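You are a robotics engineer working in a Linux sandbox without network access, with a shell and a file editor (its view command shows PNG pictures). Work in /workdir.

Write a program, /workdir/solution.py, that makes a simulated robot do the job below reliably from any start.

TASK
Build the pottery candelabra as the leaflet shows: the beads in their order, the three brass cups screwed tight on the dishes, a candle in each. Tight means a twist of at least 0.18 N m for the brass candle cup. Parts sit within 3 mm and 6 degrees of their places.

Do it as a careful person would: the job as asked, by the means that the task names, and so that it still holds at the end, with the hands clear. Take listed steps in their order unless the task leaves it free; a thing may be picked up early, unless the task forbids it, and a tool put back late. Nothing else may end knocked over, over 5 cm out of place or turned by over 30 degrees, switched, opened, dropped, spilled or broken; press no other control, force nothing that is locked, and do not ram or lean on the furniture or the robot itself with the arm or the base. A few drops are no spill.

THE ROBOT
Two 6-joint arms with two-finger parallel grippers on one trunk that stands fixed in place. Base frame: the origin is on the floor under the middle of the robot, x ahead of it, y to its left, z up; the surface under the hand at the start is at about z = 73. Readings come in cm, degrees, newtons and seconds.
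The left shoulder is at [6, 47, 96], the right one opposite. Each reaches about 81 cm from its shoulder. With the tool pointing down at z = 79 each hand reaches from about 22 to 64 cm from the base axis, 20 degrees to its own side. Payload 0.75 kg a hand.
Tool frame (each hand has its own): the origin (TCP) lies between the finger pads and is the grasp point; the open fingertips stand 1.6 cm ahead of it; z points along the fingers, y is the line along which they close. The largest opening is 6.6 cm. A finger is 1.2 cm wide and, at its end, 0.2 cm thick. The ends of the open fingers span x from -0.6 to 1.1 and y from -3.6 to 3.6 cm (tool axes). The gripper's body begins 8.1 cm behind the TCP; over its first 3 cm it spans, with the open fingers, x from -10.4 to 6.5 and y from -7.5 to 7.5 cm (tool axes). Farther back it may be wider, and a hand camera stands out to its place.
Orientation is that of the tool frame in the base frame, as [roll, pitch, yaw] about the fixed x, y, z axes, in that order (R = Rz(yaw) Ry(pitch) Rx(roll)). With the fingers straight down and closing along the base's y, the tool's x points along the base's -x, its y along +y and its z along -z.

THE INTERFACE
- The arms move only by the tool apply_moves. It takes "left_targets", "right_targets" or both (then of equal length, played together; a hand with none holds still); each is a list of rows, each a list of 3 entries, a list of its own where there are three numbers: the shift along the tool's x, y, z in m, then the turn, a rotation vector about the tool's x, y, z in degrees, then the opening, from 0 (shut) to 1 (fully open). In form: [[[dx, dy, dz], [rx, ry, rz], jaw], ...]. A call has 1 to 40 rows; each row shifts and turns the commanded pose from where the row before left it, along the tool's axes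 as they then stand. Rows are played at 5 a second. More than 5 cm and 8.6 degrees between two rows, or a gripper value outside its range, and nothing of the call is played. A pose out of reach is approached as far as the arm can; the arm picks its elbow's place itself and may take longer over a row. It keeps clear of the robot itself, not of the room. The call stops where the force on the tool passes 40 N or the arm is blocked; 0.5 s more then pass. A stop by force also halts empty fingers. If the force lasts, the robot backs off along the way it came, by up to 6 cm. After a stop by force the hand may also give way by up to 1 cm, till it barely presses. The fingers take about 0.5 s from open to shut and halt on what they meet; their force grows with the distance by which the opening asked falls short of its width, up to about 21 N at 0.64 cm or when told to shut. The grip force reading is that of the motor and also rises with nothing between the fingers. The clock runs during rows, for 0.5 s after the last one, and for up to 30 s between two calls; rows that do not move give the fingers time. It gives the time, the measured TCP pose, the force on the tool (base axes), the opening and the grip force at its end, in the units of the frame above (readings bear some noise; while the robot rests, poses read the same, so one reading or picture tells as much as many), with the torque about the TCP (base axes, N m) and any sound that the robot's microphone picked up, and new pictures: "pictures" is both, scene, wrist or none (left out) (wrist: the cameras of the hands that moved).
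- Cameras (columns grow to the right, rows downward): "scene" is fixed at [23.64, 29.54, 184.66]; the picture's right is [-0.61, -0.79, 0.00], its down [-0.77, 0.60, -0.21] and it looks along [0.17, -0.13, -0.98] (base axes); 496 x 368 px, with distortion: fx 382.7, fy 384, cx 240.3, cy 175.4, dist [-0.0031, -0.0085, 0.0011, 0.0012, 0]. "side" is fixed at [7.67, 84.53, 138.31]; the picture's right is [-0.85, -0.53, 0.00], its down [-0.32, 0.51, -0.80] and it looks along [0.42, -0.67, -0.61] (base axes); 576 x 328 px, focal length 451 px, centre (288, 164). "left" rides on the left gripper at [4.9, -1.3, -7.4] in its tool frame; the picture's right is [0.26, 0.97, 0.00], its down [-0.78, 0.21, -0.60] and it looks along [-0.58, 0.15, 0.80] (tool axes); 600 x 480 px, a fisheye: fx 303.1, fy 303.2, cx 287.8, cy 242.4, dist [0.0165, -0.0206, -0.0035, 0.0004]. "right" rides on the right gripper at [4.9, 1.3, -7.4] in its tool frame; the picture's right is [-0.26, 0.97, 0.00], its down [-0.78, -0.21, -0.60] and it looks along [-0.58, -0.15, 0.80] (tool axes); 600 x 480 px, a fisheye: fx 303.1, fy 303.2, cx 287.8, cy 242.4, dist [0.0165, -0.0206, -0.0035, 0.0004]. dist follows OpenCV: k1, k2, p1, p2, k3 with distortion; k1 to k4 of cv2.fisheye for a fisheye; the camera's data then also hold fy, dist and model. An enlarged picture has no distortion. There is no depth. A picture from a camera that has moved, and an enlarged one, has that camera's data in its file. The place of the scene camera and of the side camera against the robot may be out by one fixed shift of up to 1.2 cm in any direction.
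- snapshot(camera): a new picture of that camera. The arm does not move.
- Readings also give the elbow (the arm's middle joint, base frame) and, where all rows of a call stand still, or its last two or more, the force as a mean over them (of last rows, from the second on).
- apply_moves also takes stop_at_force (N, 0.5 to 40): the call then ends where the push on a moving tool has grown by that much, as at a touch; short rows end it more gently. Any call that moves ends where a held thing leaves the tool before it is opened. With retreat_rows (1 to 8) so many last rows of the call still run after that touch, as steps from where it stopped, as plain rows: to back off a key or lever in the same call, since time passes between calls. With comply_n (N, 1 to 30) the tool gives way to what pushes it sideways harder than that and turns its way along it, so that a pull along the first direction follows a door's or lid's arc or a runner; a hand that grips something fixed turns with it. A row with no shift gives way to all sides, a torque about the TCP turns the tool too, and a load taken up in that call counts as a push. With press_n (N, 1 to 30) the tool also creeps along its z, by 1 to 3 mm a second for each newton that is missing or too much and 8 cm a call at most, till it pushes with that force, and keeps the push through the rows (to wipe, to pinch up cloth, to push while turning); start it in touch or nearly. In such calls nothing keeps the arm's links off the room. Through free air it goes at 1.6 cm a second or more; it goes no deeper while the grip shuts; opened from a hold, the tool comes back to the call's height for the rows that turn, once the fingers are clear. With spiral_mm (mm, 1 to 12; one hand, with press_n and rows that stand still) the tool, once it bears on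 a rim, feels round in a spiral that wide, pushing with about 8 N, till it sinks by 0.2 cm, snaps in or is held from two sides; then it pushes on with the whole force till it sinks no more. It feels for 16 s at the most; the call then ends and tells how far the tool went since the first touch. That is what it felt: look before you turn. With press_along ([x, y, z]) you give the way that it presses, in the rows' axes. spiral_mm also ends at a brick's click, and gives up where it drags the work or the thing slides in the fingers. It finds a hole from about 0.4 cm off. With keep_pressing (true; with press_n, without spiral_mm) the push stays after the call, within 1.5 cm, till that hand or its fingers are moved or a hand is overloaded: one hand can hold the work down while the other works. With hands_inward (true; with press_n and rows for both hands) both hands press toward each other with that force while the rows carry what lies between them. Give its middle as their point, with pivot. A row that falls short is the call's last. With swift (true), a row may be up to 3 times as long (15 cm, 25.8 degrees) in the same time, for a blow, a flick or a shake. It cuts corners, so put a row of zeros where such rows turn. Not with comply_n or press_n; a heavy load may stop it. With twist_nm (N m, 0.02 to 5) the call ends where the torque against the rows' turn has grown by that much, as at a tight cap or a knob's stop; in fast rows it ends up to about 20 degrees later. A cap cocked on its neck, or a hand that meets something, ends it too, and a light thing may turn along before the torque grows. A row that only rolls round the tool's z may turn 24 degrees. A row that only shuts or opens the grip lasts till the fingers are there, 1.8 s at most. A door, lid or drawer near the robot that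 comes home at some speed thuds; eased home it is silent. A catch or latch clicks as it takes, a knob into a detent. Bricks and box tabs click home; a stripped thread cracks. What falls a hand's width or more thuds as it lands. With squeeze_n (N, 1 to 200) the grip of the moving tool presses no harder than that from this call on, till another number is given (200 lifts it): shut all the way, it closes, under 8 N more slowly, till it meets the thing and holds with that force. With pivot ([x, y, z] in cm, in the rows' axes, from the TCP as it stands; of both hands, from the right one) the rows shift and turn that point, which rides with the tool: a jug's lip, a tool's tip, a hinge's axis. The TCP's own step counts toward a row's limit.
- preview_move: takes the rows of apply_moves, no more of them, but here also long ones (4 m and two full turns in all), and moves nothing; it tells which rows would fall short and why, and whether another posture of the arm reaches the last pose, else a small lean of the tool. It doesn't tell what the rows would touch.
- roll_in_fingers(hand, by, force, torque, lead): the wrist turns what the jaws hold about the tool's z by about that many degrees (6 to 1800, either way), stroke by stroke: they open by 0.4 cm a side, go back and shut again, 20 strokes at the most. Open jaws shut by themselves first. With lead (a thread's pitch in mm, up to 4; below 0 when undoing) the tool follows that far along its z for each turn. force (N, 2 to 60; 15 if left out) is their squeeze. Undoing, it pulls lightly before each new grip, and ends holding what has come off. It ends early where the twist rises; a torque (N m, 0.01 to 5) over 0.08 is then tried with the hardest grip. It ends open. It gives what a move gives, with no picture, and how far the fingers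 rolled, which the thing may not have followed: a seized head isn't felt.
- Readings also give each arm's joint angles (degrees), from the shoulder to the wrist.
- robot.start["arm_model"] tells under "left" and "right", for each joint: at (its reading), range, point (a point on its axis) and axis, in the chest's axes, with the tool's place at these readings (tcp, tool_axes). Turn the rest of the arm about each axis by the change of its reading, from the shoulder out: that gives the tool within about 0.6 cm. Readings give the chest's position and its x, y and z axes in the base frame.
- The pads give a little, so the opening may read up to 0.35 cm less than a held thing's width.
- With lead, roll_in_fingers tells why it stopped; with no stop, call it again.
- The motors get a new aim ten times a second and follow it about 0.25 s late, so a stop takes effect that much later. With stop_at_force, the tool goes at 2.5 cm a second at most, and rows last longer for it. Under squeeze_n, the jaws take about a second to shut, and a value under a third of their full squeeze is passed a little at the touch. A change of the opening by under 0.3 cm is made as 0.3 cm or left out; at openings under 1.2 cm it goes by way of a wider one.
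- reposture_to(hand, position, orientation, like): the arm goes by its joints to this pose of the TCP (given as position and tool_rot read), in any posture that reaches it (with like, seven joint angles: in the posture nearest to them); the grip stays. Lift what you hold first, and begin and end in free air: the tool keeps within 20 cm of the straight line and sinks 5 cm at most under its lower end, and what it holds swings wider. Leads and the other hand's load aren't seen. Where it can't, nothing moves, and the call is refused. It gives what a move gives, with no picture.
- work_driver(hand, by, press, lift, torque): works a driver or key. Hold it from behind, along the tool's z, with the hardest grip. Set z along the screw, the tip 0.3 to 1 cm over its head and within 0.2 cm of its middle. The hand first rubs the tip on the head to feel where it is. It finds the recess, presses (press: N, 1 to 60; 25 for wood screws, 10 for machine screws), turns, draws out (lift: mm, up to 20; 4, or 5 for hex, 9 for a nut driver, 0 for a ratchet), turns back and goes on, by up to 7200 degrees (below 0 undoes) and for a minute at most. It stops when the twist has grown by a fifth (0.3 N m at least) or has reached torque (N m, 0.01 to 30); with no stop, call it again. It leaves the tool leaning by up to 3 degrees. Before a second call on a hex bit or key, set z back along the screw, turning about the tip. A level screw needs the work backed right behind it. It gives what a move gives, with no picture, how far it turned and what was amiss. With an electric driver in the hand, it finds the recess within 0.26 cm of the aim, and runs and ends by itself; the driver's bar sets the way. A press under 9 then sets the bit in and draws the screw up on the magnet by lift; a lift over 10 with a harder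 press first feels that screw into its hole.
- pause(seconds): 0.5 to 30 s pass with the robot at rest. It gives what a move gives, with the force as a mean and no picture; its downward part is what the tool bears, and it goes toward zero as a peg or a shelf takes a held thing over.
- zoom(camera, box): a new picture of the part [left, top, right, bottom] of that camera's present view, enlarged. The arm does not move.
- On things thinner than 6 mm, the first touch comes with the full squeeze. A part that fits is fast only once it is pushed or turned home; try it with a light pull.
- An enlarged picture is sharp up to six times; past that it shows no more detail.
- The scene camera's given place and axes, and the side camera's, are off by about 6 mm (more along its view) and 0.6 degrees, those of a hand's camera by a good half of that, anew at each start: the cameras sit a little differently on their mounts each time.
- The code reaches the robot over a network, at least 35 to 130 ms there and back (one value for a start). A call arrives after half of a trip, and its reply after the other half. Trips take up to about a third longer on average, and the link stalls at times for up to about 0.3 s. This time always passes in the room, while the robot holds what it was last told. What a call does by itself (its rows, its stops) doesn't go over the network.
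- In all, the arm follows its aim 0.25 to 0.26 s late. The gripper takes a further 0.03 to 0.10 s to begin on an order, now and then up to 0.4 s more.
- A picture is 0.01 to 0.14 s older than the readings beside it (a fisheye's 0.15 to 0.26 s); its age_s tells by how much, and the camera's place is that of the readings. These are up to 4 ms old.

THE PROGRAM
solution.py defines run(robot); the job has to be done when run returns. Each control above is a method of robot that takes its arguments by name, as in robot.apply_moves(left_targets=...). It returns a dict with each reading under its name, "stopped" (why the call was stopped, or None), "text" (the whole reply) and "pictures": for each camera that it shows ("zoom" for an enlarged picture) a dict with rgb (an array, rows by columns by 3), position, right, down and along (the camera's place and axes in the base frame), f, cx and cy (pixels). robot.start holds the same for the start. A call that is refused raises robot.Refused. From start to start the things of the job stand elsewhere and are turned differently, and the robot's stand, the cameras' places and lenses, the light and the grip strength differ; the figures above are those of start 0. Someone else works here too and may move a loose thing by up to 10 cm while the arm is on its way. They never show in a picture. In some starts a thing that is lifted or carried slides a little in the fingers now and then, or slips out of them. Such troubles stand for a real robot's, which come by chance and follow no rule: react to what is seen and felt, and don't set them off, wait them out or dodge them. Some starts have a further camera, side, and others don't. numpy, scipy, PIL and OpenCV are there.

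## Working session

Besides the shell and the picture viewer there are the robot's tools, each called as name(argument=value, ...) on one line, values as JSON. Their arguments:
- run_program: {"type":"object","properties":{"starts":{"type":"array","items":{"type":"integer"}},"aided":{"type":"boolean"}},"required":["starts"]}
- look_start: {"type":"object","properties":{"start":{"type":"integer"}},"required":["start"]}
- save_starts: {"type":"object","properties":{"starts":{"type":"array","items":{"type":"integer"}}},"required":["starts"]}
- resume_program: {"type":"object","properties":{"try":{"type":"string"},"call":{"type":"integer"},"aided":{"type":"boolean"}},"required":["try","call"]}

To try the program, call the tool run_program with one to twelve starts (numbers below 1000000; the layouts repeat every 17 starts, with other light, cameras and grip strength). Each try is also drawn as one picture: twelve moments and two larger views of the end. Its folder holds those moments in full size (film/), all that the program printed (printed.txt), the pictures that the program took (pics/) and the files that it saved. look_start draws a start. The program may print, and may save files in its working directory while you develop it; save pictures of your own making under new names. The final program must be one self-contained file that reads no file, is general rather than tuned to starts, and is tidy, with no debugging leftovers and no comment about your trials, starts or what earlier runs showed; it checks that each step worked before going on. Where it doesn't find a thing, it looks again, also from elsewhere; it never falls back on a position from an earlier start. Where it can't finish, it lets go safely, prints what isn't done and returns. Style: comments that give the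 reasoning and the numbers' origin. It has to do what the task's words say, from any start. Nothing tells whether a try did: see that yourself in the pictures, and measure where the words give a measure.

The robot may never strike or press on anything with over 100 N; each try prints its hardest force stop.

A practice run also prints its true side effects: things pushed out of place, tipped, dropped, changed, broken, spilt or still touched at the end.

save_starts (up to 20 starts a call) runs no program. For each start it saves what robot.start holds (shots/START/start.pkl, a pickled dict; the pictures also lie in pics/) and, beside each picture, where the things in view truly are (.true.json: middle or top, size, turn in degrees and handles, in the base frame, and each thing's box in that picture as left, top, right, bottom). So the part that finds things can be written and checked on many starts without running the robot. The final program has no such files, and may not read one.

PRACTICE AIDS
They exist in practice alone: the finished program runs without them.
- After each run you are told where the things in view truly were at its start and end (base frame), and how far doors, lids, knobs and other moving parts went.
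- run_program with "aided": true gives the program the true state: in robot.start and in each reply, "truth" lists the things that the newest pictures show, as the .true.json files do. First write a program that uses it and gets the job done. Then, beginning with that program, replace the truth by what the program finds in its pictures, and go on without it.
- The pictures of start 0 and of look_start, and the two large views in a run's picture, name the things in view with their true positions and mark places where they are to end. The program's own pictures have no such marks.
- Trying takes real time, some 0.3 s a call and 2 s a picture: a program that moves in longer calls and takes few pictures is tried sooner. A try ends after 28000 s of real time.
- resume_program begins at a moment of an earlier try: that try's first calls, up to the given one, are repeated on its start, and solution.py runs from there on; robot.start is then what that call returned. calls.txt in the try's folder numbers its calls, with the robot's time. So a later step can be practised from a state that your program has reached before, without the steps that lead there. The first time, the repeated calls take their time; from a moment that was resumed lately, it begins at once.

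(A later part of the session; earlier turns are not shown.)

```bash
cd /workdir; cat src/p8_job.py
```

```text
# -------------------------------------------------------------------------------------- the job

# The leaflet's steps 2 to 7: what goes on the first outer rod, the middle one and the other.
LEAFLET = (('diamond', 'ball', 'diamond'), ('ball', 'disc', 'ball'), ('disc', 'barrel', 'disc'),
           ('dish',) * 3, ('cup',) * 3, ('candle',) * 3)
# Leans and rolls from which an arm first sights the base; together they move every joint.
CALIBRATION = ((0, 0), (5, 70), (30, 20), (5, -70), (20, -20))
# The tilts of its axis at which a part may come to rest, on the flat or on the mat's edge.
TILTS = {'diamond': (0, 25, 50, 90), 'ball': (0, 45, 90), 'barrel': (0, 90), 'disc': (0, 22),
         'dish': (0, 22, 180), 'cup': (0, 90, 180), 'candle': (0, 90)}
PLATE_SHOWS = 0.35                   # a bare plate scores 0.85, and 0.5 under full stacks
STROKE = 140                         # the last joint turns a cup from minus to plus this angle
SEATED = 0.15                        # N m; a cup that runs freely takes under 0.1
TIGHT = 0.18                         # N m, as the task asks
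FIRM = 1.4 * TIGHT                   # what is aimed at, where the grip allows it
WRIST_FRICTION = 0.03                # N m that the last joint reads when it turns in free air


def rests(kind, tilts, step):
    """Orientations of a part with its axis at these tilts, about `step` apart round the upright."""
    for tilt in tilts:
        span = 180 if tilt == 90 and kind in BEADS else 360
        count = int(span * np.sin(np.radians(tilt)) / step) + 1
        yield from about(2, np.arange(count) * span / count) @ about(1, tilt)


class Job:
    def __init__(self, robot):
        self.robot = robot
        self.arms = [Arm(robot, side) for side in ('left', 'right')]
        self.plan = Planner(self.arms)
        self.base = self.room = None
        self.surveyed = None         # the base's place in the last survey, if it showed there
        self.sighted = False         # whether a hand has seen the base since then
        self.offsets = []            # where the hands found things, less where the survey saw them
        self.drags = 0
        self.doubted = set()         # the rods whose dish has to be looked for again
        self.unsure = True           # whether the table has to be surveyed before going on

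    # ---- getting about

    def bring(self, arm, p, R, picture=True):
        arm.parked = False
        if not arm.aim_known:
            if arm.pose[0][2] < 95:                        # a jump begins and ends in free air
                arm.move(arm.pose[0] + 4 * UP, free=False)
            arm.jump(arm.q)
        arm.glide(self.room.route(arm, p, R), picture=picture)

    def bring_to_look(self, plan):
        self.bring(plan.arm, plan.p - LOOK[0] * plan.R[:, 2] + LOOK[1] * UP, plan.R)

    def look_from(self, plan):
        """Bring a hand to a viewpoint, and return its arm."""
        if not plan.possible:
            raise Trouble('no hand can get a view of it')
        self.use(plan.arm)
        self.bring(plan.arm, plan.p, plan.R)
        return plan.arm

    def withdraw(self, arm, picture=False):
        """Draw the open fingers off a part, first along themselves."""
        p, R = arm.pose
        near, far = (p - 2.5 * R[:, 2], R), (p - LOOK[0] * R[:, 2] + LOOK[1] * UP, R)
        arm.glide(np.vstack([arm.line(arm.pose, near), arm.line(near, far)]), 1.5, picture=picture)

    def park(self, arm):
        """Fold an arm back over the robot's stand, clear of the work and of the scene camera."""
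        if not arm.parked:
            p = np.array([11.0, -20.0 * arm.sign, 103.0])
            R = leaning(arm.bearing(p), 0)
            if self.room:
                self.bring(arm, p, R, picture=False)
            arm.jump(arm.inverse(p, R))
            arm.parked = True

    def use(self, arm):
        """Make ready to work with this arm.  Tells whether it had to look at the base first."""
        self.park(self.arms[1 - self.arms.index(arm)])
        views = CALIBRATION[:0 if self.sighted else 1] if arm.calibrated else CALIBRATION
        for lean, roll in views:
            plan = self.plan.overview(arm, lean, roll)
            if plan.possible:
                arm.jaw = 1.0
                self.bring(arm, plan.p, plan.R)
                picture = arm.picture()
                if not arm.camera_known:
                    arm.find_camera([picture, self.robot.start['pictures'][arm.side]])
                self.base.sight(arm, arm.view(picture))
        if not self.sighted and self.surveyed is not None and not any(self.base.stacks):
            self.align(self.base.p - self.surveyed)        # the survey places a bare plate best
            debug('offset', self.room.shift, 'base', self.base.p, turn_vector(self.base.R))  #DEV
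        arm.calibrated = self.sighted = True
        return bool(views)

    # ---- looking

    def survey(self):
        """Find the base and the loose parts from overhead."""
        for arm in self.arms:
            self.park(arm)
        survey, base = Survey(overhead_tiles(self.robot)), self.base
        shift = self.room.shift if self.room else np.zeros(3)
        score, p, R = survey.find_base()
        shows = score > PLATE_SHOWS
        if base is None:
            p, R = (p, R) if shows else self.seek_base(survey.regions)
            base = self.base = Base(self.arms, p, R)
        else:
            # Where the stacks hide too much of the plate, a hand will look where it last stood.
            p, R = (p, R) if shows else (base.p - shift, base.R)
            R = R @ about(2, 180 * (R[:, 0] @ base.R[:, 0] < 0))
            if norm((p + shift - base.p)[:2]) > 2 or angle(R[:, 0], base.R[:, 0]) > 6:
                base.p, base.R = p + shift, R
            base.loosen([1.5, 1.5, 0.5, 3.0, 3.0, 3.0])
        self.room = self.plan.room = Room(survey, survey.find_things(base.model(), p, R), base)
        self.room.slide(shift)
        self.surveyed, self.sighted, self.unsure = p if shows else None, False, False
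        debug('survey', p, ['%s %.0f %.0f %.2f%s' % (t.kind, *t.p[:2], t.score, 'L' * int(t.R[2, 2] < .5)) for t in self.room.things])  #DEV
        show_survey(survey, self.room)  #DEV

    def align(self, offset):
        """Move all that the survey saw to where the hands mostly find it, given one more offset."""
        self.offsets.append(offset)
        self.room.slide(np.median(self.offsets, axis=0) - self.room.shift)

    def loose(self, kind):
        """The loose parts of this kind that a hand may reach: 78 cm from a shoulder at most."""
        return [thing for thing in self.room.things
                if thing.kind == kind and self.plan.distances(thing.p).min() < 78]

    def any_promising(self, kind):
        return any(self.plan.failures_at(thing) < 2 for thing in self.loose(kind))

    def hand_surveys(self, regions):
        """Surveys from the hands' cameras, which see behind what hides things from overhead."""
        for side, bearing in ((0, -60), (1, 60), (0, -15), (1, 15), (0, 20), (1, -20)):
            arm = self.arms[side]
            p, R = arm.shoulder + about(2, bearing) @ [34, 0, 5], leaning(bearing, 0)
            if self.room:
                self.use(arm)
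                arm.jaw = 1.0
                self.bring(arm, p, R)
            else:                    # nothing is mapped yet, but this is 28 cm over the table
                self.park(self.arms[1 - side])
                arm.parked = False
                arm.jump(arm.inverse(p, R))
                arm.follow([], picture=True, free=False)
            try:
                yield Survey([arm.view()], regions)
            except Trouble:          # too little of the table shows from here
                continue

    def seek_base(self, regions):
        """The base's pose from whichever of the hands' views shows it best."""
        score, p, R = max((survey.find_base() for survey in self.hand_surveys(regions)),
                          key=lambda found: found[0], default=(0, None, None))
        if score <= PLATE_SHOWS:
            raise Trouble('the base does not show')
        return p, R

    def look_around(self, kind):
        """Look for a part of this kind from several places, until one turns up."""
        base, room = self.base, self.room
        for survey in self.hand_surveys(room.regions):
            survey.count_as_ground(base.model()[:1], base.p, base.R)
            things = survey.find_things(base.model()[1:], base.p, base.R)
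            debug('look around', ['%s %.0f %.0f %.2f' % (t.kind, *t.p[:2], t.score) for t in things])  #DEV
            found = [thing for thing in things if thing.kind == kind and thing.score > 0.5]
            room.things = found + [thing for thing in room.things
                                   if all(norm(thing.p - new.p) > 3 for new in found)]
            if self.any_promising(kind):
                return

    def locate(self, thing, view):
        """Find a loose part near its surveyed place, in whichever way it rests.

        Its true height follows from what it stands on.  Returns how much higher the arm sees
        it, which far from the base can be a centimetre either way.
        """
        base, model, fits = self.base, alone(thing.shape), []
        floors = self.room.floor(thing.p + 2 * CIRCLE)     # near the mat's edge it may be either
        if off_plate((thing.p - base.p) @ base.R) < 0:
            floors = [base.p[2]]
        view.cover(base.model()[1:], base.p, base.R)

        def attempt(place, p, R):
            weight = belief([2, 2, 0.3], 4 if abs(R[2, 2]) > 0.999 else 12)
            fit = Fit(view, model, (place, R), weight, (8, 5, 3, 2, 1.5, 1.5), (p, R))
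            # The less usual rests need better proof.
            usual = 1 if R[2, 2] > 0.999 else 0.95 if R[2, 2] > -0.5 else 0.85
            fits.append((usual * fit.merit(), fit))
        heights = np.arange(min(floors) - 0.7, max(floors) + 1.0, 0.7)
        for height, R in product(heights, rests(thing.kind, TILTS[thing.kind], 28)):
            p = np.r_[thing.p[:2], height + resting_height(thing.shape, R[:, 2])]
            for place in search(view, model, p, R, 80):
                ray = place - view.eye
                attempt(view.eye + ray * np.clip((p - view.eye)[2] / ray[2], 0.8, 1.2), p, R)
        fit = max(fits, key=lambda pair: pair[0])[1]
        if thing.kind == 'ball':     # only its small hole shows its axis, so the search is finer
            for R in rests('ball', range(18, 91, 18), 18):
                attempt(fit.p, fit.p, R)
            fit = max(fits, key=lambda pair: pair[0])[1]
        debug('locate', thing.kind, '%.2f' % fit.plain_share()[0], 'len %.0f' % fit.length, fit.p, fit.p - thing.p, 'axis', fit.R[:, 2], np.sort([f[0] for f in fits])[::-1][:6])  #DEV
        show('locate', view, fit)  #DEV
        self.fits = fits  #DEV
        if fit.plain_share()[0] < 0.53 or fit.length < 7:  # a part that is there gives over 0.6
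            raise Trouble(f'the {thing.kind} is not where it was seen')
        if thing.score < 1:
            self.align(self.room.shift + fit.p - thing.p)
        foot = fit.p[2] - resting_height(thing.shape, fit.R[:, 2])
        error = foot - np.clip(foot, min(floors), max(floors))
        thing.p, thing.R, thing.score = fit.p - error * UP, fit.R, 1.0
        return error

    def look_in_hand(self, arm):
        """See how the held part sits in the fingers.  Returns the view, with the part masked."""
        held, (p, R), view = arm.held, arm.pose, arm.view()
        if arm.opening < 2 * held.shape.radius - 0.8:
            arm.held = None
            raise Trouble(f'the {held.kind} has slipped out')
        # The fingers centre it between them, but it may slide on the pads and swing about them.
        model, (p0, R0) = alone(held.shape), (p + R @ (held.p * [1, 0, 1]), R @ held.R)
        weight, reaches = belief([0.4, 0.05, 0.4], [4, 8, 4], R), (10, 8, 5, 3, 2, 1.5, 1.5)
        fit = Fit(view, model, (p0, R0), weight, reaches, step=0.1)
        if fit.score < 0.7:
            tilts = [turn(R @ (x, y, 0)) @ R0 for x, y in
                     ((0, 0), (0, 14), (0, -14), (0, 30), (0, -30), (10, 0), (-10, 0))]
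            other = max((Fit(view, model, (place, tilted), weight, reaches[1:], (p0, tilted), 0.1)
                         for tilted in tilts for place in search(view, model, p0, tilted, 40)),
                        key=Fit.merit)
            if other.merit() > 1.06 * fit.merit():
                fit = other
        debug('in hand', held.kind, '%.2f' % fit.score, R.T @ (fit.p - p), R.T @ (fit.p - p0), 'turn', turn_vector(swing(held.R[:, 2], R.T @ fit.R[:, 2])), 'gap', arm.opening)  #DEV
        show('hand', view, fit)  #DEV
        if fit.score < 0.4:
            raise Trouble(f'the {held.kind} does not show in the fingers')
        held.p, held.R = R.T @ (fit.p - p), R.T @ fit.R
        view.cover(model, fit.p, fit.R)
        return view

    def fit_top(self, view, index, p, R):
        """Fit the top part of a stack, with the base seen at this pose.

        A part that is there scores over 0.5, and one that is missing under 0.45.
        """
        kind, axis = self.base.stacks[index][-1], R[:, 2]
        p, weight = p + R @ self.base.top(index), belief([0.08, 0.08, 0.5], 3, R)
        fit = best(Fit(view, alone(MOUNTED[kind]), (p + up * axis, R), weight,
                       (6, 4, 3, 2, 1.5, 1.5), (p, R), 0.1) for up in (0, 0.45, 1.0))
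        debug('top', kind, '%.2f' % fit.score, 'len %.0f' % fit.length, R.T @ (fit.p - p), 'tilt %.1f' % angle(fit.R[:, 2], axis))  #DEV
        show('top', view, fit)  #DEV
        return fit, (fit.p - p) @ axis, axis

    def look_at_top(self, arm, index):
        """Returns the fit of a stack's top part, its height over its seat, and the rod's axis."""
        base, view = self.base, arm.view()
        clear = view.mask.copy()
        view.cover(alone(SHAPES[base.stacks[index][-1]]), base.p + base.R @ base.top(index), base.R,
                   grow=10)
        seen = base.sight(arm, view)
        view.mask = clear
        return self.fit_top(view, index, *seen)

    # ---- handling

    def close_on(self, arm, width, name):
        arm.grip(0)
        debug('gap', arm.opening, arm.reply[arm.side + '_grasp_force'])  #DEV
        if not -0.6 < arm.opening - width < 0.3:           # the pads give by up to 0.35 cm
            arm.grip(width + 1.5)
            raise Trouble(f'the fingers did not get hold of the {name}')

    def fetch(self, things, index):
        """Pick up the handiest of these things, and return the arm that holds it."""
        looked = None
        for _ in range(9):
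            plan = self.plan.grasp(things, index, looked)
            blocker = index is not None and plan.tightness > 10 and self.plan.blocker(things, index)
            if blocker:
                debug('blocker', blocker.kind)  #DEV
                self.set_down(self.fetch([blocker], None))
                looked = None
< truncated lines 284-345 >
...[:, 2], axis) @ plan.R
        # The floor's height is known to some 0.3 cm; the soft joints take up the excess.
        arm.move(point - R @ held.p - 0.3 * UP, R, pace=0.6, free=False)
        p, R = arm.pose
        arm.release(open_for(held.kind, 0.8))
        self.room.things.append(Thing(held.kind, p + R @ held.p, R @ held.R, 1.0))
        self.unsure |= 45 < angle(axis, UP) < 85           # it falls over to one side
        self.withdraw(arm)

    def drag(self, plan, shift):
        """Pull the base along the table by its middle rod: it is too heavy to lift."""
        arm, base = plan.arm, self.base
        arm.jaw = 3.0 / FULL_OPENING
        self.bring_to_look(plan)
        p, _ = base.sight(arm, arm.view())
        goal = plan.p + p - base.p
        arm.move(goal - 2.5 * plan.R[:, 2], plan.R)
        arm.move(goal, plan.R, pace=1, free=False)
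        self.close_on(arm, 2 * ROD_RADIUS, 'middle rod')
        # The hand sinks with the plate as that comes off the mat.
        under = base.p + np.mgrid[-13:14:2, -4:5, 0:1].reshape(3, -1).T @ about(2, base.yaw).T
        way = np.outer(np.linspace(0, 1, 30), shift)
        way[:, 2] = self.room.floor(under + way[:, None]).mean(1) - self.room.floor(under).mean()
        p, R = arm.pose
        self.unsure, self.drags = True, self.drags + 1
        arm.glide(arm.inverse(p + way, np.broadcast_to(R, (30, 3, 3))), 0.8, free=False)
        # Against the plate's friction the soft joints trail by up to 4 cm, so the aim goes on
        # ahead.  The plate then comes in jerks of some 2 cm, so half of that is near enough.
        goal = ahead = p + way[-1]
        for _ in range(7):
            left = (goal - arm.pose[0]) * [1, 1, 0]
            debug('  drag left', left, 'lead', ahead - goal, arm.reply[arm.side + '_wrist_force'])  #DEV
            path, ahead = arm.line((ahead, R), (ahead + unit(left), R)), ahead + unit(left)
            if (left @ unit(shift) < 1.1 or arm.spare(ahead, R) < 0
                    or self.room.stand_gap(arm, path).min() < 0):
                break
            arm.glide(path, 0.8, free=False)
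        base.p = base.p + arm.pose[0] - p
        arm.release(3.0)
        self.withdraw(arm)

    def present(self, arm, index):
        """Hold a part just over its place.  Returns the base's pose as the hand then sees it,
        or None if that can't be done with this grip."""
        base, held = self.base, arm.held
        middle = np.array([ROD_X[index], 0, base.mouth(index, held.kind) + held.shape.half])
        for _ in range(4):
            plan, planned = self.plan.mount(arm, held, index), held.R[:, 2]
            debug('mount cost %.1f' % plan.cost, 'lean %.0f' % angle(arm.held.R[:, 2], -UP), arm.inverse(plan.p, plan.R))  #DEV
            if not plan.possible:
                return None
            R = self.wound_back(arm, plan.p, plan.R) if held.kind == 'cup' else plan.R
            seen = base.p, base.R
            for height, go in ((HOVER, partial(self.bring, arm)),
                               (1.3, partial(arm.move, pace=1, picture=True)),
                               (0.9, partial(arm.move, pace=1))):
                R = swing(R @ held.R[:, 2], seen[1][:, 2]) @ R
                go(seen[0] + seen[1] @ (middle + height * UP) - R @ held.p, R)
                if height < 1:
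                    return seen
                view = self.look_in_hand(arm)
                seen = base.sight(arm, view)
                # A dish sits just under the rod's tip, so it alone can have been knocked off.
                if (held.kind == 'cup' and index not in self.doubted
                        and self.fit_top(view, index, *seen)[0].score < 0.45):
                    self.doubted.add(index)
                    raise Trouble('the dish does not show under the cup')
                if angle(planned, held.R[:, 2]) > 3:       # it has swung in the fingers
                    break
        raise Trouble(f'the {held.kind} does not stay put in the fingers')

    def mount(self, arm, index):
        """Put the held part on its rod, or a candle into its cup, and let go of it.

        Returns False, with the part still in the hand, if it has to be gripped another way.
        """
        base, held = self.base, arm.held
        kind, half = held.kind, held.shape.half
        try:
            for _ in range(3):
                seen = self.present(arm, index)
                if not seen:
                    return False
                axis, foot = seen[1][:, 2], held.p - half * held.R[:, 2]
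                mouth = seen[0] + seen[1] @ [ROD_X[index], 0, base.mouth(index, kind)]
                # The chamfers end 0.22 cm down; a cup goes 0.4 cm before its thread bears.
                entered = arm.thread(foot, mouth, axis, 0.31 if kind == 'cup' else 0.5)
                debug('entered', entered)  #DEV
                base.loosen([0.3, 0.3, 0.03, 0.2, 0.2, 1.5])
                if entered:
                    break
                arm.move(arm.pose[0] + 2 * axis, pace=1)
            else:
                raise Trouble(f'the {kind} does not go on')
            # A cup is pressed onto its thread and a candle home; the others drop the last 0.2 cm.
            seat = base.seat(index, kind) - half - base.mouth(index, kind)
            end = {'cup': -0.65, 'candle': seat - 0.45}.get(kind, seat + 0.2)
            left = arm.miss(foot, mouth) @ axis + end
            arm.move(arm.pose[0] + left * axis, pace=0.8, free=False)
            debug('down', seen[1].T @ -arm.miss(foot, mouth), '%.2f' % seat, arm.reply[arm.side + '_wrist_force'])  #DEV
            if kind == 'cup':
                self.stroke(arm)
            else:
                arm.release(open_for(kind, 0.6))
                self.withdraw(arm, picture=True)
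            return True
        finally:
            # One that has slipped out over the rod may be in its place all the same.
            if arm.held is None and norm((arm.pose[0] - base.rods()[index])[:2]) < 9:
                base.stacks[index].append(kind)

    # ---- the cups

    @staticmethod
    def wound_back(arm, p, R):
        """The tool's axes with the last joint turned back to the beginning of a stroke."""
        return arm.forward(np.r_[arm.inverse(p, R)[:5], -STROKE * arm.sign])[1]

    def stroke(self, arm, seated=False):
        """Turn the held cup on by one stroke and let go.  Returns the twist that it reached."""
        if not seated:               # a stop by torque comes late and then turns the cup back a bit
            q6 = arm.q[5]  #DEV
            twist = arm.roll(STROKE - arm.sign * arm.q[5], 12, twist_nm=0.12)
            debug('stroke %.2f' % twist, 'turned %.1f' % (arm.sign * (arm.q[5] - q6)), arm.pose[0], arm.reply[arm.side + '_wrist_force'], arm.opening)  #DEV
            seated = arm.reply['stopped'] or twist > SEATED
        # At its seat it is turned on in small steps.  The fingers slip on it from 0.2 to 0.35 N m
        # and would walk off it in a long slide, hence no more than 40 degrees.
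        twists, reached = [], 0.0
        while (seated and reached < FIRM and len(twists) < 16
               and arm.sign * arm.q[5] < HIGHEST[5] - 3):
            twists.append(arm.roll(2.5, 3))
            if len(twists) >= 3:     # one reading scatters by 0.035 N m
                reached = max(reached, np.mean(twists[-3:]) - WRIST_FRICTION)
        debug('  steps', np.array(twists), 'reached %.3f' % reached)  #DEV
        # The fingers open under load: to take the strain off first might twist the cup back.
        arm.held = None
        arm.grip(open_for('cup', 0.5))
        return reached

    def tighten(self, index):
        """Screw down the cup that sits on a rod, stroke by stroke, until it is tight."""
        base, held = self.base, gripped('cup', 0)
        stack = base.stacks[index]
        stack.pop()
        plans = [self.plan.mount(arm, held, index) for arm in self.arms]
        stack.append('cup')
        plan = min(plans, key=lambda plan: plan.cost + 100 * plan.arm.parked)
        arm = plan.arm
        if not plan.possible:
            raise Trouble('no hand can get at the cup from above')
        if norm(arm.pose[0] - plan.p) > 2:
            self.use(arm)
            arm.jaw = open_for('cup', 1.0) / FULL_OPENING
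            p = base.p + base.R @ (base.top(index) + 5 * UP)
            self.bring(arm, p, self.wound_back(arm, p, plan.R), picture=False)
        twist, firmest = 0.0, [0.0, 0.0]
        for _ in range(10):
            arm.roll(-STROKE - arm.sign * arm.q[5], 24)
            arm.follow([], picture=True, free=False)
            fit, _, axis = self.look_at_top(arm, index)
            if fit.score < 0.45:
                return False
            R = swing(arm.pose[1][:, 2], -axis) @ arm.pose[1]
            arm.move(fit.p - R @ held.p, R, pace=0.8)
            arm.settle(held.p, fit.p, axis, 0.07)
            self.close_on(arm, 2 * held.shape.radius, 'cup')
            arm.move(arm.pose[0] - 0.1 * axis, pace=1, free=False)
            twist = self.stroke(arm, twist > SEATED)
            firmest = sorted(firmest + [twist])[-2:]
            base.loosen([0.1, 0.1, 0.02, 0.1, 0.1, 2.0])
            # A twist that is only just enough has to be reached with two grips, to rule out noise.
            if firmest[1] >= FIRM or firmest[0] > TIGHT + 0.02:
                print(f'The cup on rod {index + 1} has taken a twist of {firmest[1]:.2f} N m.')
                self.withdraw(arm, picture=True)
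                return True
        raise Trouble('the cup does not come tight')

    # ---- the steps; each tells whether it is done, and is repeated until it is

    def place_base(self):
        """Bring the base to where it stands firm and every rod can be reached from above."""
        if not self.sighted:
            self.use(min(self.arms, key=lambda arm: norm(arm.shoulder - self.base.p)))
        near = self.plan.distances(self.base.rods()).min(0).max() < UPRIGHT_REACH + 1.5
        # It turns as it is pulled, and may end up on the mat's edge after all.
        if near and self.drags >= (1 if angle(self.base.R[:, 2], UP) < 1.5 else 2):
            return True
        shift, in_way, plan = self.plan.drag()
        debug('drag', shift, [t.kind for t in in_way], plan.arm and plan.arm.side, 'cost %.1f' % plan.cost)  #DEV
        if near and (norm(shift) < 2 or not plan.possible):
            return True
        if not plan.possible:
            raise Trouble('no hand can pull it to a better place')
        if in_way:
            self.set_down(self.fetch(in_way[:1], None), shift=shift)
        elif not self.use(plan.arm):
            self.drag(plan, shift)
        return False

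    def add(self, index, level):
        """Do one of the leaflet's steps on one rod."""
        kind, stack = LEAFLET[level][index], self.base.stacks[index]
        recheck = kind == 'cup' and len(stack) == level and index in self.doubted
        if (recheck or len(stack) < level) and not self.add(index, level - 1):
            return False
        if len(stack) == level:
            if not self.any_promising(kind):
                self.look_around(kind)
            arm = self.fetch(self.loose(kind), index)
            if not self.mount(arm, index):
                self.set_down(arm, index)
                return False
        if kind == 'cup' and not self.tighten(index) or not self.sits(index):
            stack.pop()
            raise Trouble(f'the {kind} is not on its rod')
        return True

    def sits(self, index):
        """Whether the top part of a stack is really there, seen from other sides if need be."""
        base = self.base
        kind = base.stacks[index][-1]
        point = base.p + base.R @ base.top(index)
        arms = [arm for arm in self.arms if not arm.parked and norm(arm.pose[0] - point) < 12]
        misses = 0
        for attempt in range(5):
            if attempt or not arms:
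                arms = [self.look_from(self.plan.viewpoint(point, attempt))]
            try:
                fit, high, _ = self.look_at_top(arms[0], index)
            except Trouble:                                # too little of the base showed
                continue
            if fit.score > 0.5:
                if high > 0.45:      # 0.3 cm is allowed, and the fit scatters by 0.15
                    print(f'The {kind} on rod {index + 1} seems to sit {high:.1f} cm high.')
                return True
            misses += 1
        if misses < 3:
            raise Trouble('the base is not where it was expected')
        return False

    def recover(self):
        """After trouble: put down what is held, get the hands clear and look at the table anew."""
        for arm in self.arms:
            if arm.held:
                arm.grip(0)
            if arm.held and arm.opening > 2 * arm.held.shape.radius - 0.8:
                self.set_down(arm)
            elif not arm.parked and arm.jaw < 0.1:
                arm.release(max(arm.opening + 1, 3))
        self.survey()

    def insist(self, task, step, *arguments):
        """Repeat a step until it is done, recovering from trouble in between."""
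        debug('=====', task)  #DEV
        self.plan.variety, self.plan.failures, reason = 0.0, [], 'it takes too many moves'
        for _ in range(12):
            try:
                if self.unsure:
                    self.recover()
                if step(*arguments):
                    return
            except (Trouble, self.robot.Refused) as trouble:
                debug('TROUBLE', trouble)  #DEV
                print(f'Trouble while trying to {task}: {trouble}.')
                self.unsure, reason = True, trouble
                self.plan.variety += 1.5
        raise Trouble(f'could not {task}: {reason}')

    def finish(self):
        """Let go safely and take the hands away."""
        for arm in self.arms:
            for _ in range(3):
                try:
                    if arm.held:
                        self.set_down(arm)
                    if arm.jaw < 0.1:
                        arm.release(arm.opening + 1.5)
                    self.park(arm)
                except (Trouble, self.robot.Refused) as trouble:
                    print(f'The {arm.side} hand was held up: {trouble}.')


def run(robot):
    robot = Log(robot)  #DEV
    job = Job(robot)
    try:
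        job.insist('bring the base within reach', job.place_base)
        for level, kinds in enumerate(LEAFLET):
            for index in (0, 2, 1):
                job.insist(f'put a {kinds[index]} on rod {index + 1}', job.add, index, level)
                checkpoint(job)  #DEV
        for index in (0, 2):         # the hands have passed these since they were last seen
            job.insist(f'keep the candle on rod {index + 1}', job.add, index, len(LEAFLET) - 1)
        print('The candelabra is built.')
    except Trouble as trouble:
        print(f'Not finished: {trouble}.  The steps after that are not done either.')
    job.finish()
```

```bash
cd /workdir; sed -n 275,350p src/p8_job.py; head -5 runs/030_start4107/calls.txt; awk '{print}' runs/030_start4107/calls.txt | sed -n 500,600p | cut -c1-150
```

```text
        """Pick up the handiest of these things, and return the arm that holds it."""
        looked = None
        for _ in range(9):
            plan = self.plan.grasp(things, index, looked)
            blocker = index is not None and plan.tightness > 10 and self.plan.blocker(things, index)
            if blocker:
                debug('blocker', blocker.kind)  #DEV
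                self.set_down(self.fetch([blocker], None))
                looked = None
                continue
            if not plan.possible:
                # One at the very end of the reach may be a little nearer than the survey has it.
                unseen = [thing for thing in things if thing.score < 1]
                if not unseen:
                    raise Trouble('no hand can get at one' if things else 'none is to be seen')
                self.locate(unseen[0], self.look_from(self.plan.viewpoint(unseen[0].p, 0)).view())
                continue
            arm, thing = plan.arm, plan.thing
            debug('grasp', arm.side, thing.kind, thing.p, 'cost %.1f' % plan.cost, 'lean %.0f' % angle(plan.held.R[:, 2], -UP), arm.inverse(plan.p, plan.R))  #DEV
            if looked and looked.arm is arm and norm(turn_vector(plan.R @ looked.R.T)) < 25:
                break
            if not self.use(arm):
                arm.jaw = 1.0
                self.bring_to_look(plan)
                self.plan.failures.append(thing.p)
                error = self.locate(thing, arm.view()) * UP
                self.plan.failures.pop()
                looked, things = plan, [thing]
        else:
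            raise Trouble('no grip on it will do')
        self.plan.failures.append(thing.p)
        # A second look from just short of the grip takes out the arm's error at this posture.
        arm.jaw = open_for(thing.kind, 1.0) / FULL_OPENING
        arm.move(plan.p + error - 2.5 * plan.R[:, 2], plan.R, picture=True)
        view = arm.view()
        fit = Fit(view, alone(thing.shape), (thing.p + error, thing.R), belief(0.3, 3), step=0.1)
        debug('near %.2f' % fit.score, fit.p - thing.p - error)  #DEV
        show('near', view, fit)  #DEV
        if fit.score < 0.45:
            raise Trouble(f'the {thing.kind} is no longer where it was')
        thing.p, thing.R = fit.p, fit.R
        arm.move(thing.p - arm.pose[1] @ (plan.held.p + 1.9 * UP), pace=1)
        for short in (1.0, 0.0):
            axis = arm.pose[1][:, 2]
            arm.settle(plan.held.p, thing.p, axis, 0.2)
            arm.steer(plan.held.p, thing.p, axis, arm.miss(plan.held.p, thing.p) @ axis - short,
                      free=short > 0)
        p, R = arm.pose
        debug('at grasp', R.T @ (thing.p - p) - plan.held.p)  #DEV
        if norm(arm.miss(plan.held.p, thing.p)) > 0.8:
            raise Trouble(f'the hand does not get to the {thing.kind}')
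        self.close_on(arm, 2 * thing.shape.radius, thing.kind)
        self.room.things.remove(thing)
        upside_down = plan.held.R[:, 2] @ R.T @ thing.R[:, 2] < 0
        arm.held = Thing(thing.kind, R.T @ (thing.p - p),
                         R.T @ thing.R @ about(0, 180 * upside_down), 1.0)
        arm.move(p + 4 * UP, picture=True)
        self.look_in_hand(arm)
        self.plan.failures.pop()
        return arm

    def set_down(self, arm, index=None, shift=None):
        """Put the held part on a free spot."""
        plan, held = self.plan.set_down(arm, index, shift), arm.held
        if not plan.possible:
            raise Trouble(f'there is no place to put the {held.kind} down')
        point, axis = plan.p + plan.R @ held.p, plan.R @ held.R[:, 2]
        debug('set down', arm.side, held.kind, point, axis, 'cost %.1f' % plan.cost)  #DEV
        self.bring(arm, plan.p + 3 * UP, plan.R)
        self.look_in_hand(arm)
        R = swing(plan.R @ held.R[:, 2], axis) @ plan.R
        # The floor's height is known to some 0.3 cm; the soft joints take up the excess.
        arm.move(point - R @ held.p - 0.3 * UP, R, pace=0.6, free=False)
        p, R = arm.pose
        arm.release(open_for(held.kind, 0.8))
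        self.room.things.append(Thing(held.kind, p + R @ held.p, R @ held.R, 1.0))
1 2.0 s reposture_to
2 3.8 s reposture_to
3 3.9 s zoom
4 4.0 s zoom
5 4.2 s zoom
500 939.7 s reposture_to
501 942.9 s apply_moves
502 947.6 s apply_moves
503 948.4 s reposture_to
504 952.6 s apply_moves
505 959.4 s apply_moves
506 960.2 s reposture_to
507 964.5 s apply_moves
508 970.8 s apply_moves
509 971.6 s reposture_to
510 971.7 s zoom
511 971.9 s zoom
512 972.0 s zoom
513 972.1 s zoom
514 972.2 s zoom
515 972.3 s zoom
516 972.4 s zoom
517 972.5 s zoom
518 972.6 s zoom
519 979.8 s apply_moves
520 985.0 s apply_moves
521 988.6 s apply_moves
522 989.4 s reposture_to
523 991.6 s apply_moves
524 995.7 s apply_moves
525 996.5 s reposture_to
526 999.7 s apply_moves
527 1007.3 s apply_moves
528 1008.1 s reposture_to
529 1011.4 s apply_moves
530 1015.7 s apply_moves
531 1016.5 s reposture_to
532 1020.8 s apply_moves
533 1027.6 s apply_moves
534 1028.4 s reposture_to
535 1032.6 s apply_moves
536 1038.0 s apply_moves
537 1046.8 s apply_moves
538 1058.3 s apply_moves
539 1059.2 s reposture_to
540 1059.3 s zoom
541 1059.4 s zoom
542 1059.5 s zoom
543 1059.6 s zoom
544 1059.7 s zoom
545 1060.0 s zoom
546 1060.1 s zoom
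547 1060.2 s zoom
548 1060.3 s zoom
549 1067.2 s apply_moves
550 1073.4 s apply_moves
551 1078.1 s apply_moves
552 1079.0 s reposture_to
553 1082.6 s apply_moves
554 1089.3 s apply_moves
555 1090.1 s reposture_to
556 1090.2 s zoom
557 1090.3 s zoom
558 1090.5 s zoom
559 1090.6 s zoom
560 1090.7 s zoom
561 1090.8 s zoom
562 1090.9 s zoom
563 1091.0 s zoom
564 1091.1 s zoom
565 1098.2 s apply_moves
566 1103.9 s apply_moves
567 1108.0 s apply_moves
568 1108.8 s reposture_to
569 1112.6 s apply_moves
570 1119.3 s apply_moves
571 1120.1 s reposture_to
572 1120.2 s zoom
573 1120.3 s zoom
574 1120.4 s zoom
575 1120.5 s zoom
576 1120.6 s zoom
577 1120.7 s zoom
578 1120.8 s zoom
579 1121.0 s zoom
580 1121.1 s zoom
581 1127.6 s apply_moves
582 1133.6 s apply_moves
583 1137.1 s apply_moves
584 1137.9 s reposture_to
585 1140.1 s apply_moves
586 1144.1 s apply_moves
587 1144.9 s reposture_to
588 1148.1 s apply_moves
589 1155.9 s apply_moves
590 1156.7 s reposture_to
591 1159.9 s apply_moves
592 1164.3 s apply_moves
593 1165.2 s reposture_to
594 1169.4 s apply_moves
595 1176.3 s apply_moves
596 1177.2 s reposture_to
597 1181.4 s apply_moves
598 1187.9 s apply_moves
599 1195.1 s apply_moves
600 1195.9 s reposture_to
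```

```bash
cd /workdir; sed -n 440,500p runs/030_start4107/calls.txt | cut -c1-150 | paste - - -; ls runs/030_start4107/pics | grep png | sed -n 150,260p | paste - - - - - - 
```

```text
440 816.7 s apply_moves	441 817.6 s apply_moves	442 818.8 s apply_moves
443 821.4 s apply_moves	444 823.8 s apply_moves	445 824.6 s reposture_to
446 828.6 s apply_moves	447 829.5 s reposture_to	448 833.3 s apply_moves
449 839.0 s apply_moves	450 839.8 s apply_moves	451 840.6 s apply_moves
452 841.5 s apply_moves	453 842.9 s apply_moves	454 844.9 s apply_moves
455 852.4 s apply_moves	456 854.4 s apply_moves	457 855.6 s apply_moves
458 856.4 s apply_moves	459 857.2 s apply_moves	460 858.0 s apply_moves
461 858.8 s apply_moves	462 859.6 s apply_moves	463 860.5 s apply_moves
464 861.3 s apply_moves	465 866.7 s apply_moves	466 867.9 s apply_moves
467 870.9 s apply_moves	468 871.9 s apply_moves	469 875.0 s apply_moves
470 875.8 s apply_moves	471 876.6 s apply_moves	472 877.5 s apply_moves
473 878.6 s apply_moves	474 880.0 s apply_moves	475 880.8 s apply_moves
476 889.4 s apply_moves	477 890.6 s apply_moves	478 893.6 s apply_moves
479 894.7 s apply_moves	480 900.9 s apply_moves	481 901.8 s reposture_to
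482 901.9 s zoom	483 902.0 s zoom	484 902.1 s zoom
485 902.2 s zoom	486 902.3 s zoom	487 902.4 s zoom
488 902.5 s zoom	489 902.6 s zoom	490 902.7 s zoom
491 910.1 s apply_moves	492 916.5 s apply_moves	493 920.2 s apply_moves
494 921.0 s reposture_to	495 923.2 s apply_moves	496 926.8 s apply_moves
497 927.6 s reposture_to	498 930.8 s apply_moves	499 938.9 s apply_moves
500 939.7 s reposture_to		
534_zoom.png	535_zoom.png	536_zoom.png	537_zoom.png	538_zoom.png	539_zoom.png
540_zoom.png	541_left.png	542_left.png	545_right.png	548_left.png	551_right.png
555_left.png	558_right.png	561_zoom.png	562_zoom.png	563_zoom.png	564_zoom.png
565_zoom.png	566_zoom.png	567_zoom.png	568_zoom.png	569_zoom.png	570_left.png
571_left.png	574_right.png	577_left.png	581_right.png	584_left.png	587_right.png
588_right.png	589_right.png	593_zoom.png	594_zoom.png	595_zoom.png	596_zoom.png
597_zoom.png	598_zoom.png	599_zoom.png	600_zoom.png	601_zoom.png	602_left.png
603_left.png	606_right.png	609_zoom.png	610_zoom.png	611_zoom.png	612_zoom.png
613_zoom.png	614_zoom.png	615_zoom.png	616_zoom.png	617_zoom.png	618_left.png
619_left.png	622_right.png	626_zoom.png	627_zoom.png	628_zoom.png	629_zoom.png
630_zoom.png	631_zoom.png	632_zoom.png	633_zoom.png	634_zoom.png	635_left.png
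636_left.png	639_right.png	642_left.png	645_right.png	648_left.png	651_right.png
653_right.png	656_zoom.png	657_zoom.png	658_zoom.png	659_zoom.png	660_zoom.png
661_zoom.png	662_zoom.png	663_zoom.png	664_zoom.png	665_left.png	666_left.png
669_right.png	672_left.png	675_right.png	678_left.png	682_right.png	683_right.png
684_right.png	685_right.png	693_zoom.png	694_zoom.png	695_zoom.png	696_zoom.png
697_zoom.png	698_zoom.png	699_zoom.png	700_zoom.png	701_zoom.png	702_left.png
703_left.png	706_right.png	709_left.png	713_right.png	716_left.png	717_left.png
719_left.png	722_zoom.png	723_zoom.png			
```

```bash
cd /workdir; ls runs/030_start4107/pics | grep png | grep -E "^4[2-9]" | paste - - - - - - ; cat dev/mont.py
```

```text
420_left.png	425_left.png	426_left.png	431_left.png	432_left.png	439_left.png
440_left.png	441_left.png	452_left.png	462_left.png	472_left.png	491_left.png
496_right.png	497_right.png				
import sys,cv2,numpy as np
def mont(ims,cols=3,w=660,h=None,out='v/m.png'):
    ims=[cv2.imread(i) if isinstance(i,str) else i for i in ims]
    if h is None: h=int(max(i.shape[0]*w/i.shape[1] for i in ims))
    g=[]
    for i in ims:
        if i.ndim==2: i=cv2.cvtColor(i.astype(np.uint8),cv2.COLOR_GRAY2BGR)
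        s=min(w/i.shape[1],h/i.shape[0]); i=cv2.resize(i,None,fx=s,fy=s,interpolation=cv2.INTER_CUBIC if s>1 else cv2.INTER_AREA)
        o=np.zeros((h,w,3),np.uint8); i=i[:h,:w]; o[:i.shape[0],:i.shape[1]]=i; g.append(o)
    while len(g)%cols: g.append(np.zeros_like(g[0]))
    cv2.imwrite(out,np.vstack([np.hstack(g[k:k+cols]) for k in range(0,len(g),cols)]))
if __name__=='__main__': mont(sys.argv[3:],int(sys.argv[1]),int(sys.argv[2]))
```

```bash
cd /workdir; ls runs/030_start4107/pics | grep png | sort -n | paste - - - - - - - - - - | head -20; cat runs/030_start4107/pics/491_left.json | head -40
```

```text
000_left.png	000_right.png	000_scene.png	000_side.png	003_zoom.png	004_zoom.png	005_zoom.png	006_zoom.png	007_zoom.png	008_zoom.png
009_zoom.png	010_zoom.png	011_zoom.png	012_right.png	014_right.png	016_right.png	017_right.png	019_right.png	023_left.png	024_left.png
026_left.png	027_left.png	029_left.png	030_left.png	044_zoom.png	045_zoom.png	046_zoom.png	047_zoom.png	048_zoom.png	049_zoom.png
050_zoom.png	051_zoom.png	052_zoom.png	053_right.png	055_right.png	057_right.png	063_right.png	065_right.png	067_right.png	079_right.png
083_left.png	085_left.png	092_left.png	093_left.png	095_left.png	106_left.png	110_right.png	111_right.png	118_right.png	119_right.png
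121_right.png	137_right.png	138_right.png	140_right.png	143_zoom.png	144_zoom.png	145_zoom.png	146_zoom.png	147_zoom.png	148_zoom.png
149_zoom.png	150_zoom.png	152_zoom.png	153_right.png	154_right.png	156_right.png	161_right.png	162_right.png	164_right.png	176_right.png
180_left.png	181_left.png	188_left.png	189_left.png	190_left.png	202_left.png	205_right.png	206_right.png	212_right.png	213_right.png
214_right.png	226_right.png	227_right.png	228_right.png	233_right.png	235_right.png	236_right.png	247_right.png	251_left.png	252_left.png
258_left.png	259_left.png	260_left.png	273_left.png	274_left.png	275_left.png	281_left.png	282_left.png	283_left.png	294_left.png
296_left.png	297_left.png	302_left.png	303_left.png	304_left.png	315_left.png	318_right.png	319_right.png	324_right.png	326_right.png
327_right.png	340_right.png	341_right.png	342_right.png	348_right.png	349_right.png	350_right.png	361_right.png	362_right.png	364_right.png
369_right.png	370_right.png	371_right.png	383_right.png	390_right.png	400_right.png	413_right.png	419_left.png	420_left.png	425_left.png
426_left.png	431_left.png	432_left.png	439_left.png	440_left.png	441_left.png	452_left.png	462_left.png	472_left.png	491_left.png
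496_right.png	497_right.png	502_right.png	503_right.png	505_right.png	517_right.png	528_right.png	532_zoom.png	533_zoom.png	534_zoom.png
535_zoom.png	536_zoom.png	537_zoom.png	538_zoom.png	539_zoom.png	540_zoom.png	541_left.png	542_left.png	545_right.png	548_left.png
551_right.png	555_left.png	558_right.png	561_zoom.png	562_zoom.png	563_zoom.png	564_zoom.png	565_zoom.png	566_zoom.png	567_zoom.png
568_zoom.png	569_zoom.png	570_left.png	571_left.png	574_right.png	577_left.png	581_right.png	584_left.png	587_right.png	588_right.png
589_right.png	593_zoom.png	594_zoom.png	595_zoom.png	596_zoom.png	597_zoom.png	598_zoom.png	599_zoom.png	600_zoom.png	601_zoom.png
602_left.png	603_left.png	606_right.png	609_zoom.png	610_zoom.png	611_zoom.png	612_zoom.png	613_zoom.png	614_zoom.png	615_zoom.png
{"position": [39.43, 4.76, 100.99], "right": [0.0077, -0.9989, -0.0448], "down": [-0.8387, -0.0308, 0.5438], "along": [-0.5446, 0.0333, -0.8381], "f": 303.1, "cx": 287.8, "cy": 242.4, "fy": 303.2, "dist": [0.0165, -0.0206, -0.0035, 0.0004], "model": "fisheye", "age_s": 0.206}
```

```bash
cd /workdir; P=runs/030_start4107/pics; python dev/mont.py 3 600 $P/497_right.png $P/502_right.png $P/503_right.png $P/505_right.png $P/517_right.png $P/528_right.png
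```

```text
(no output)
```

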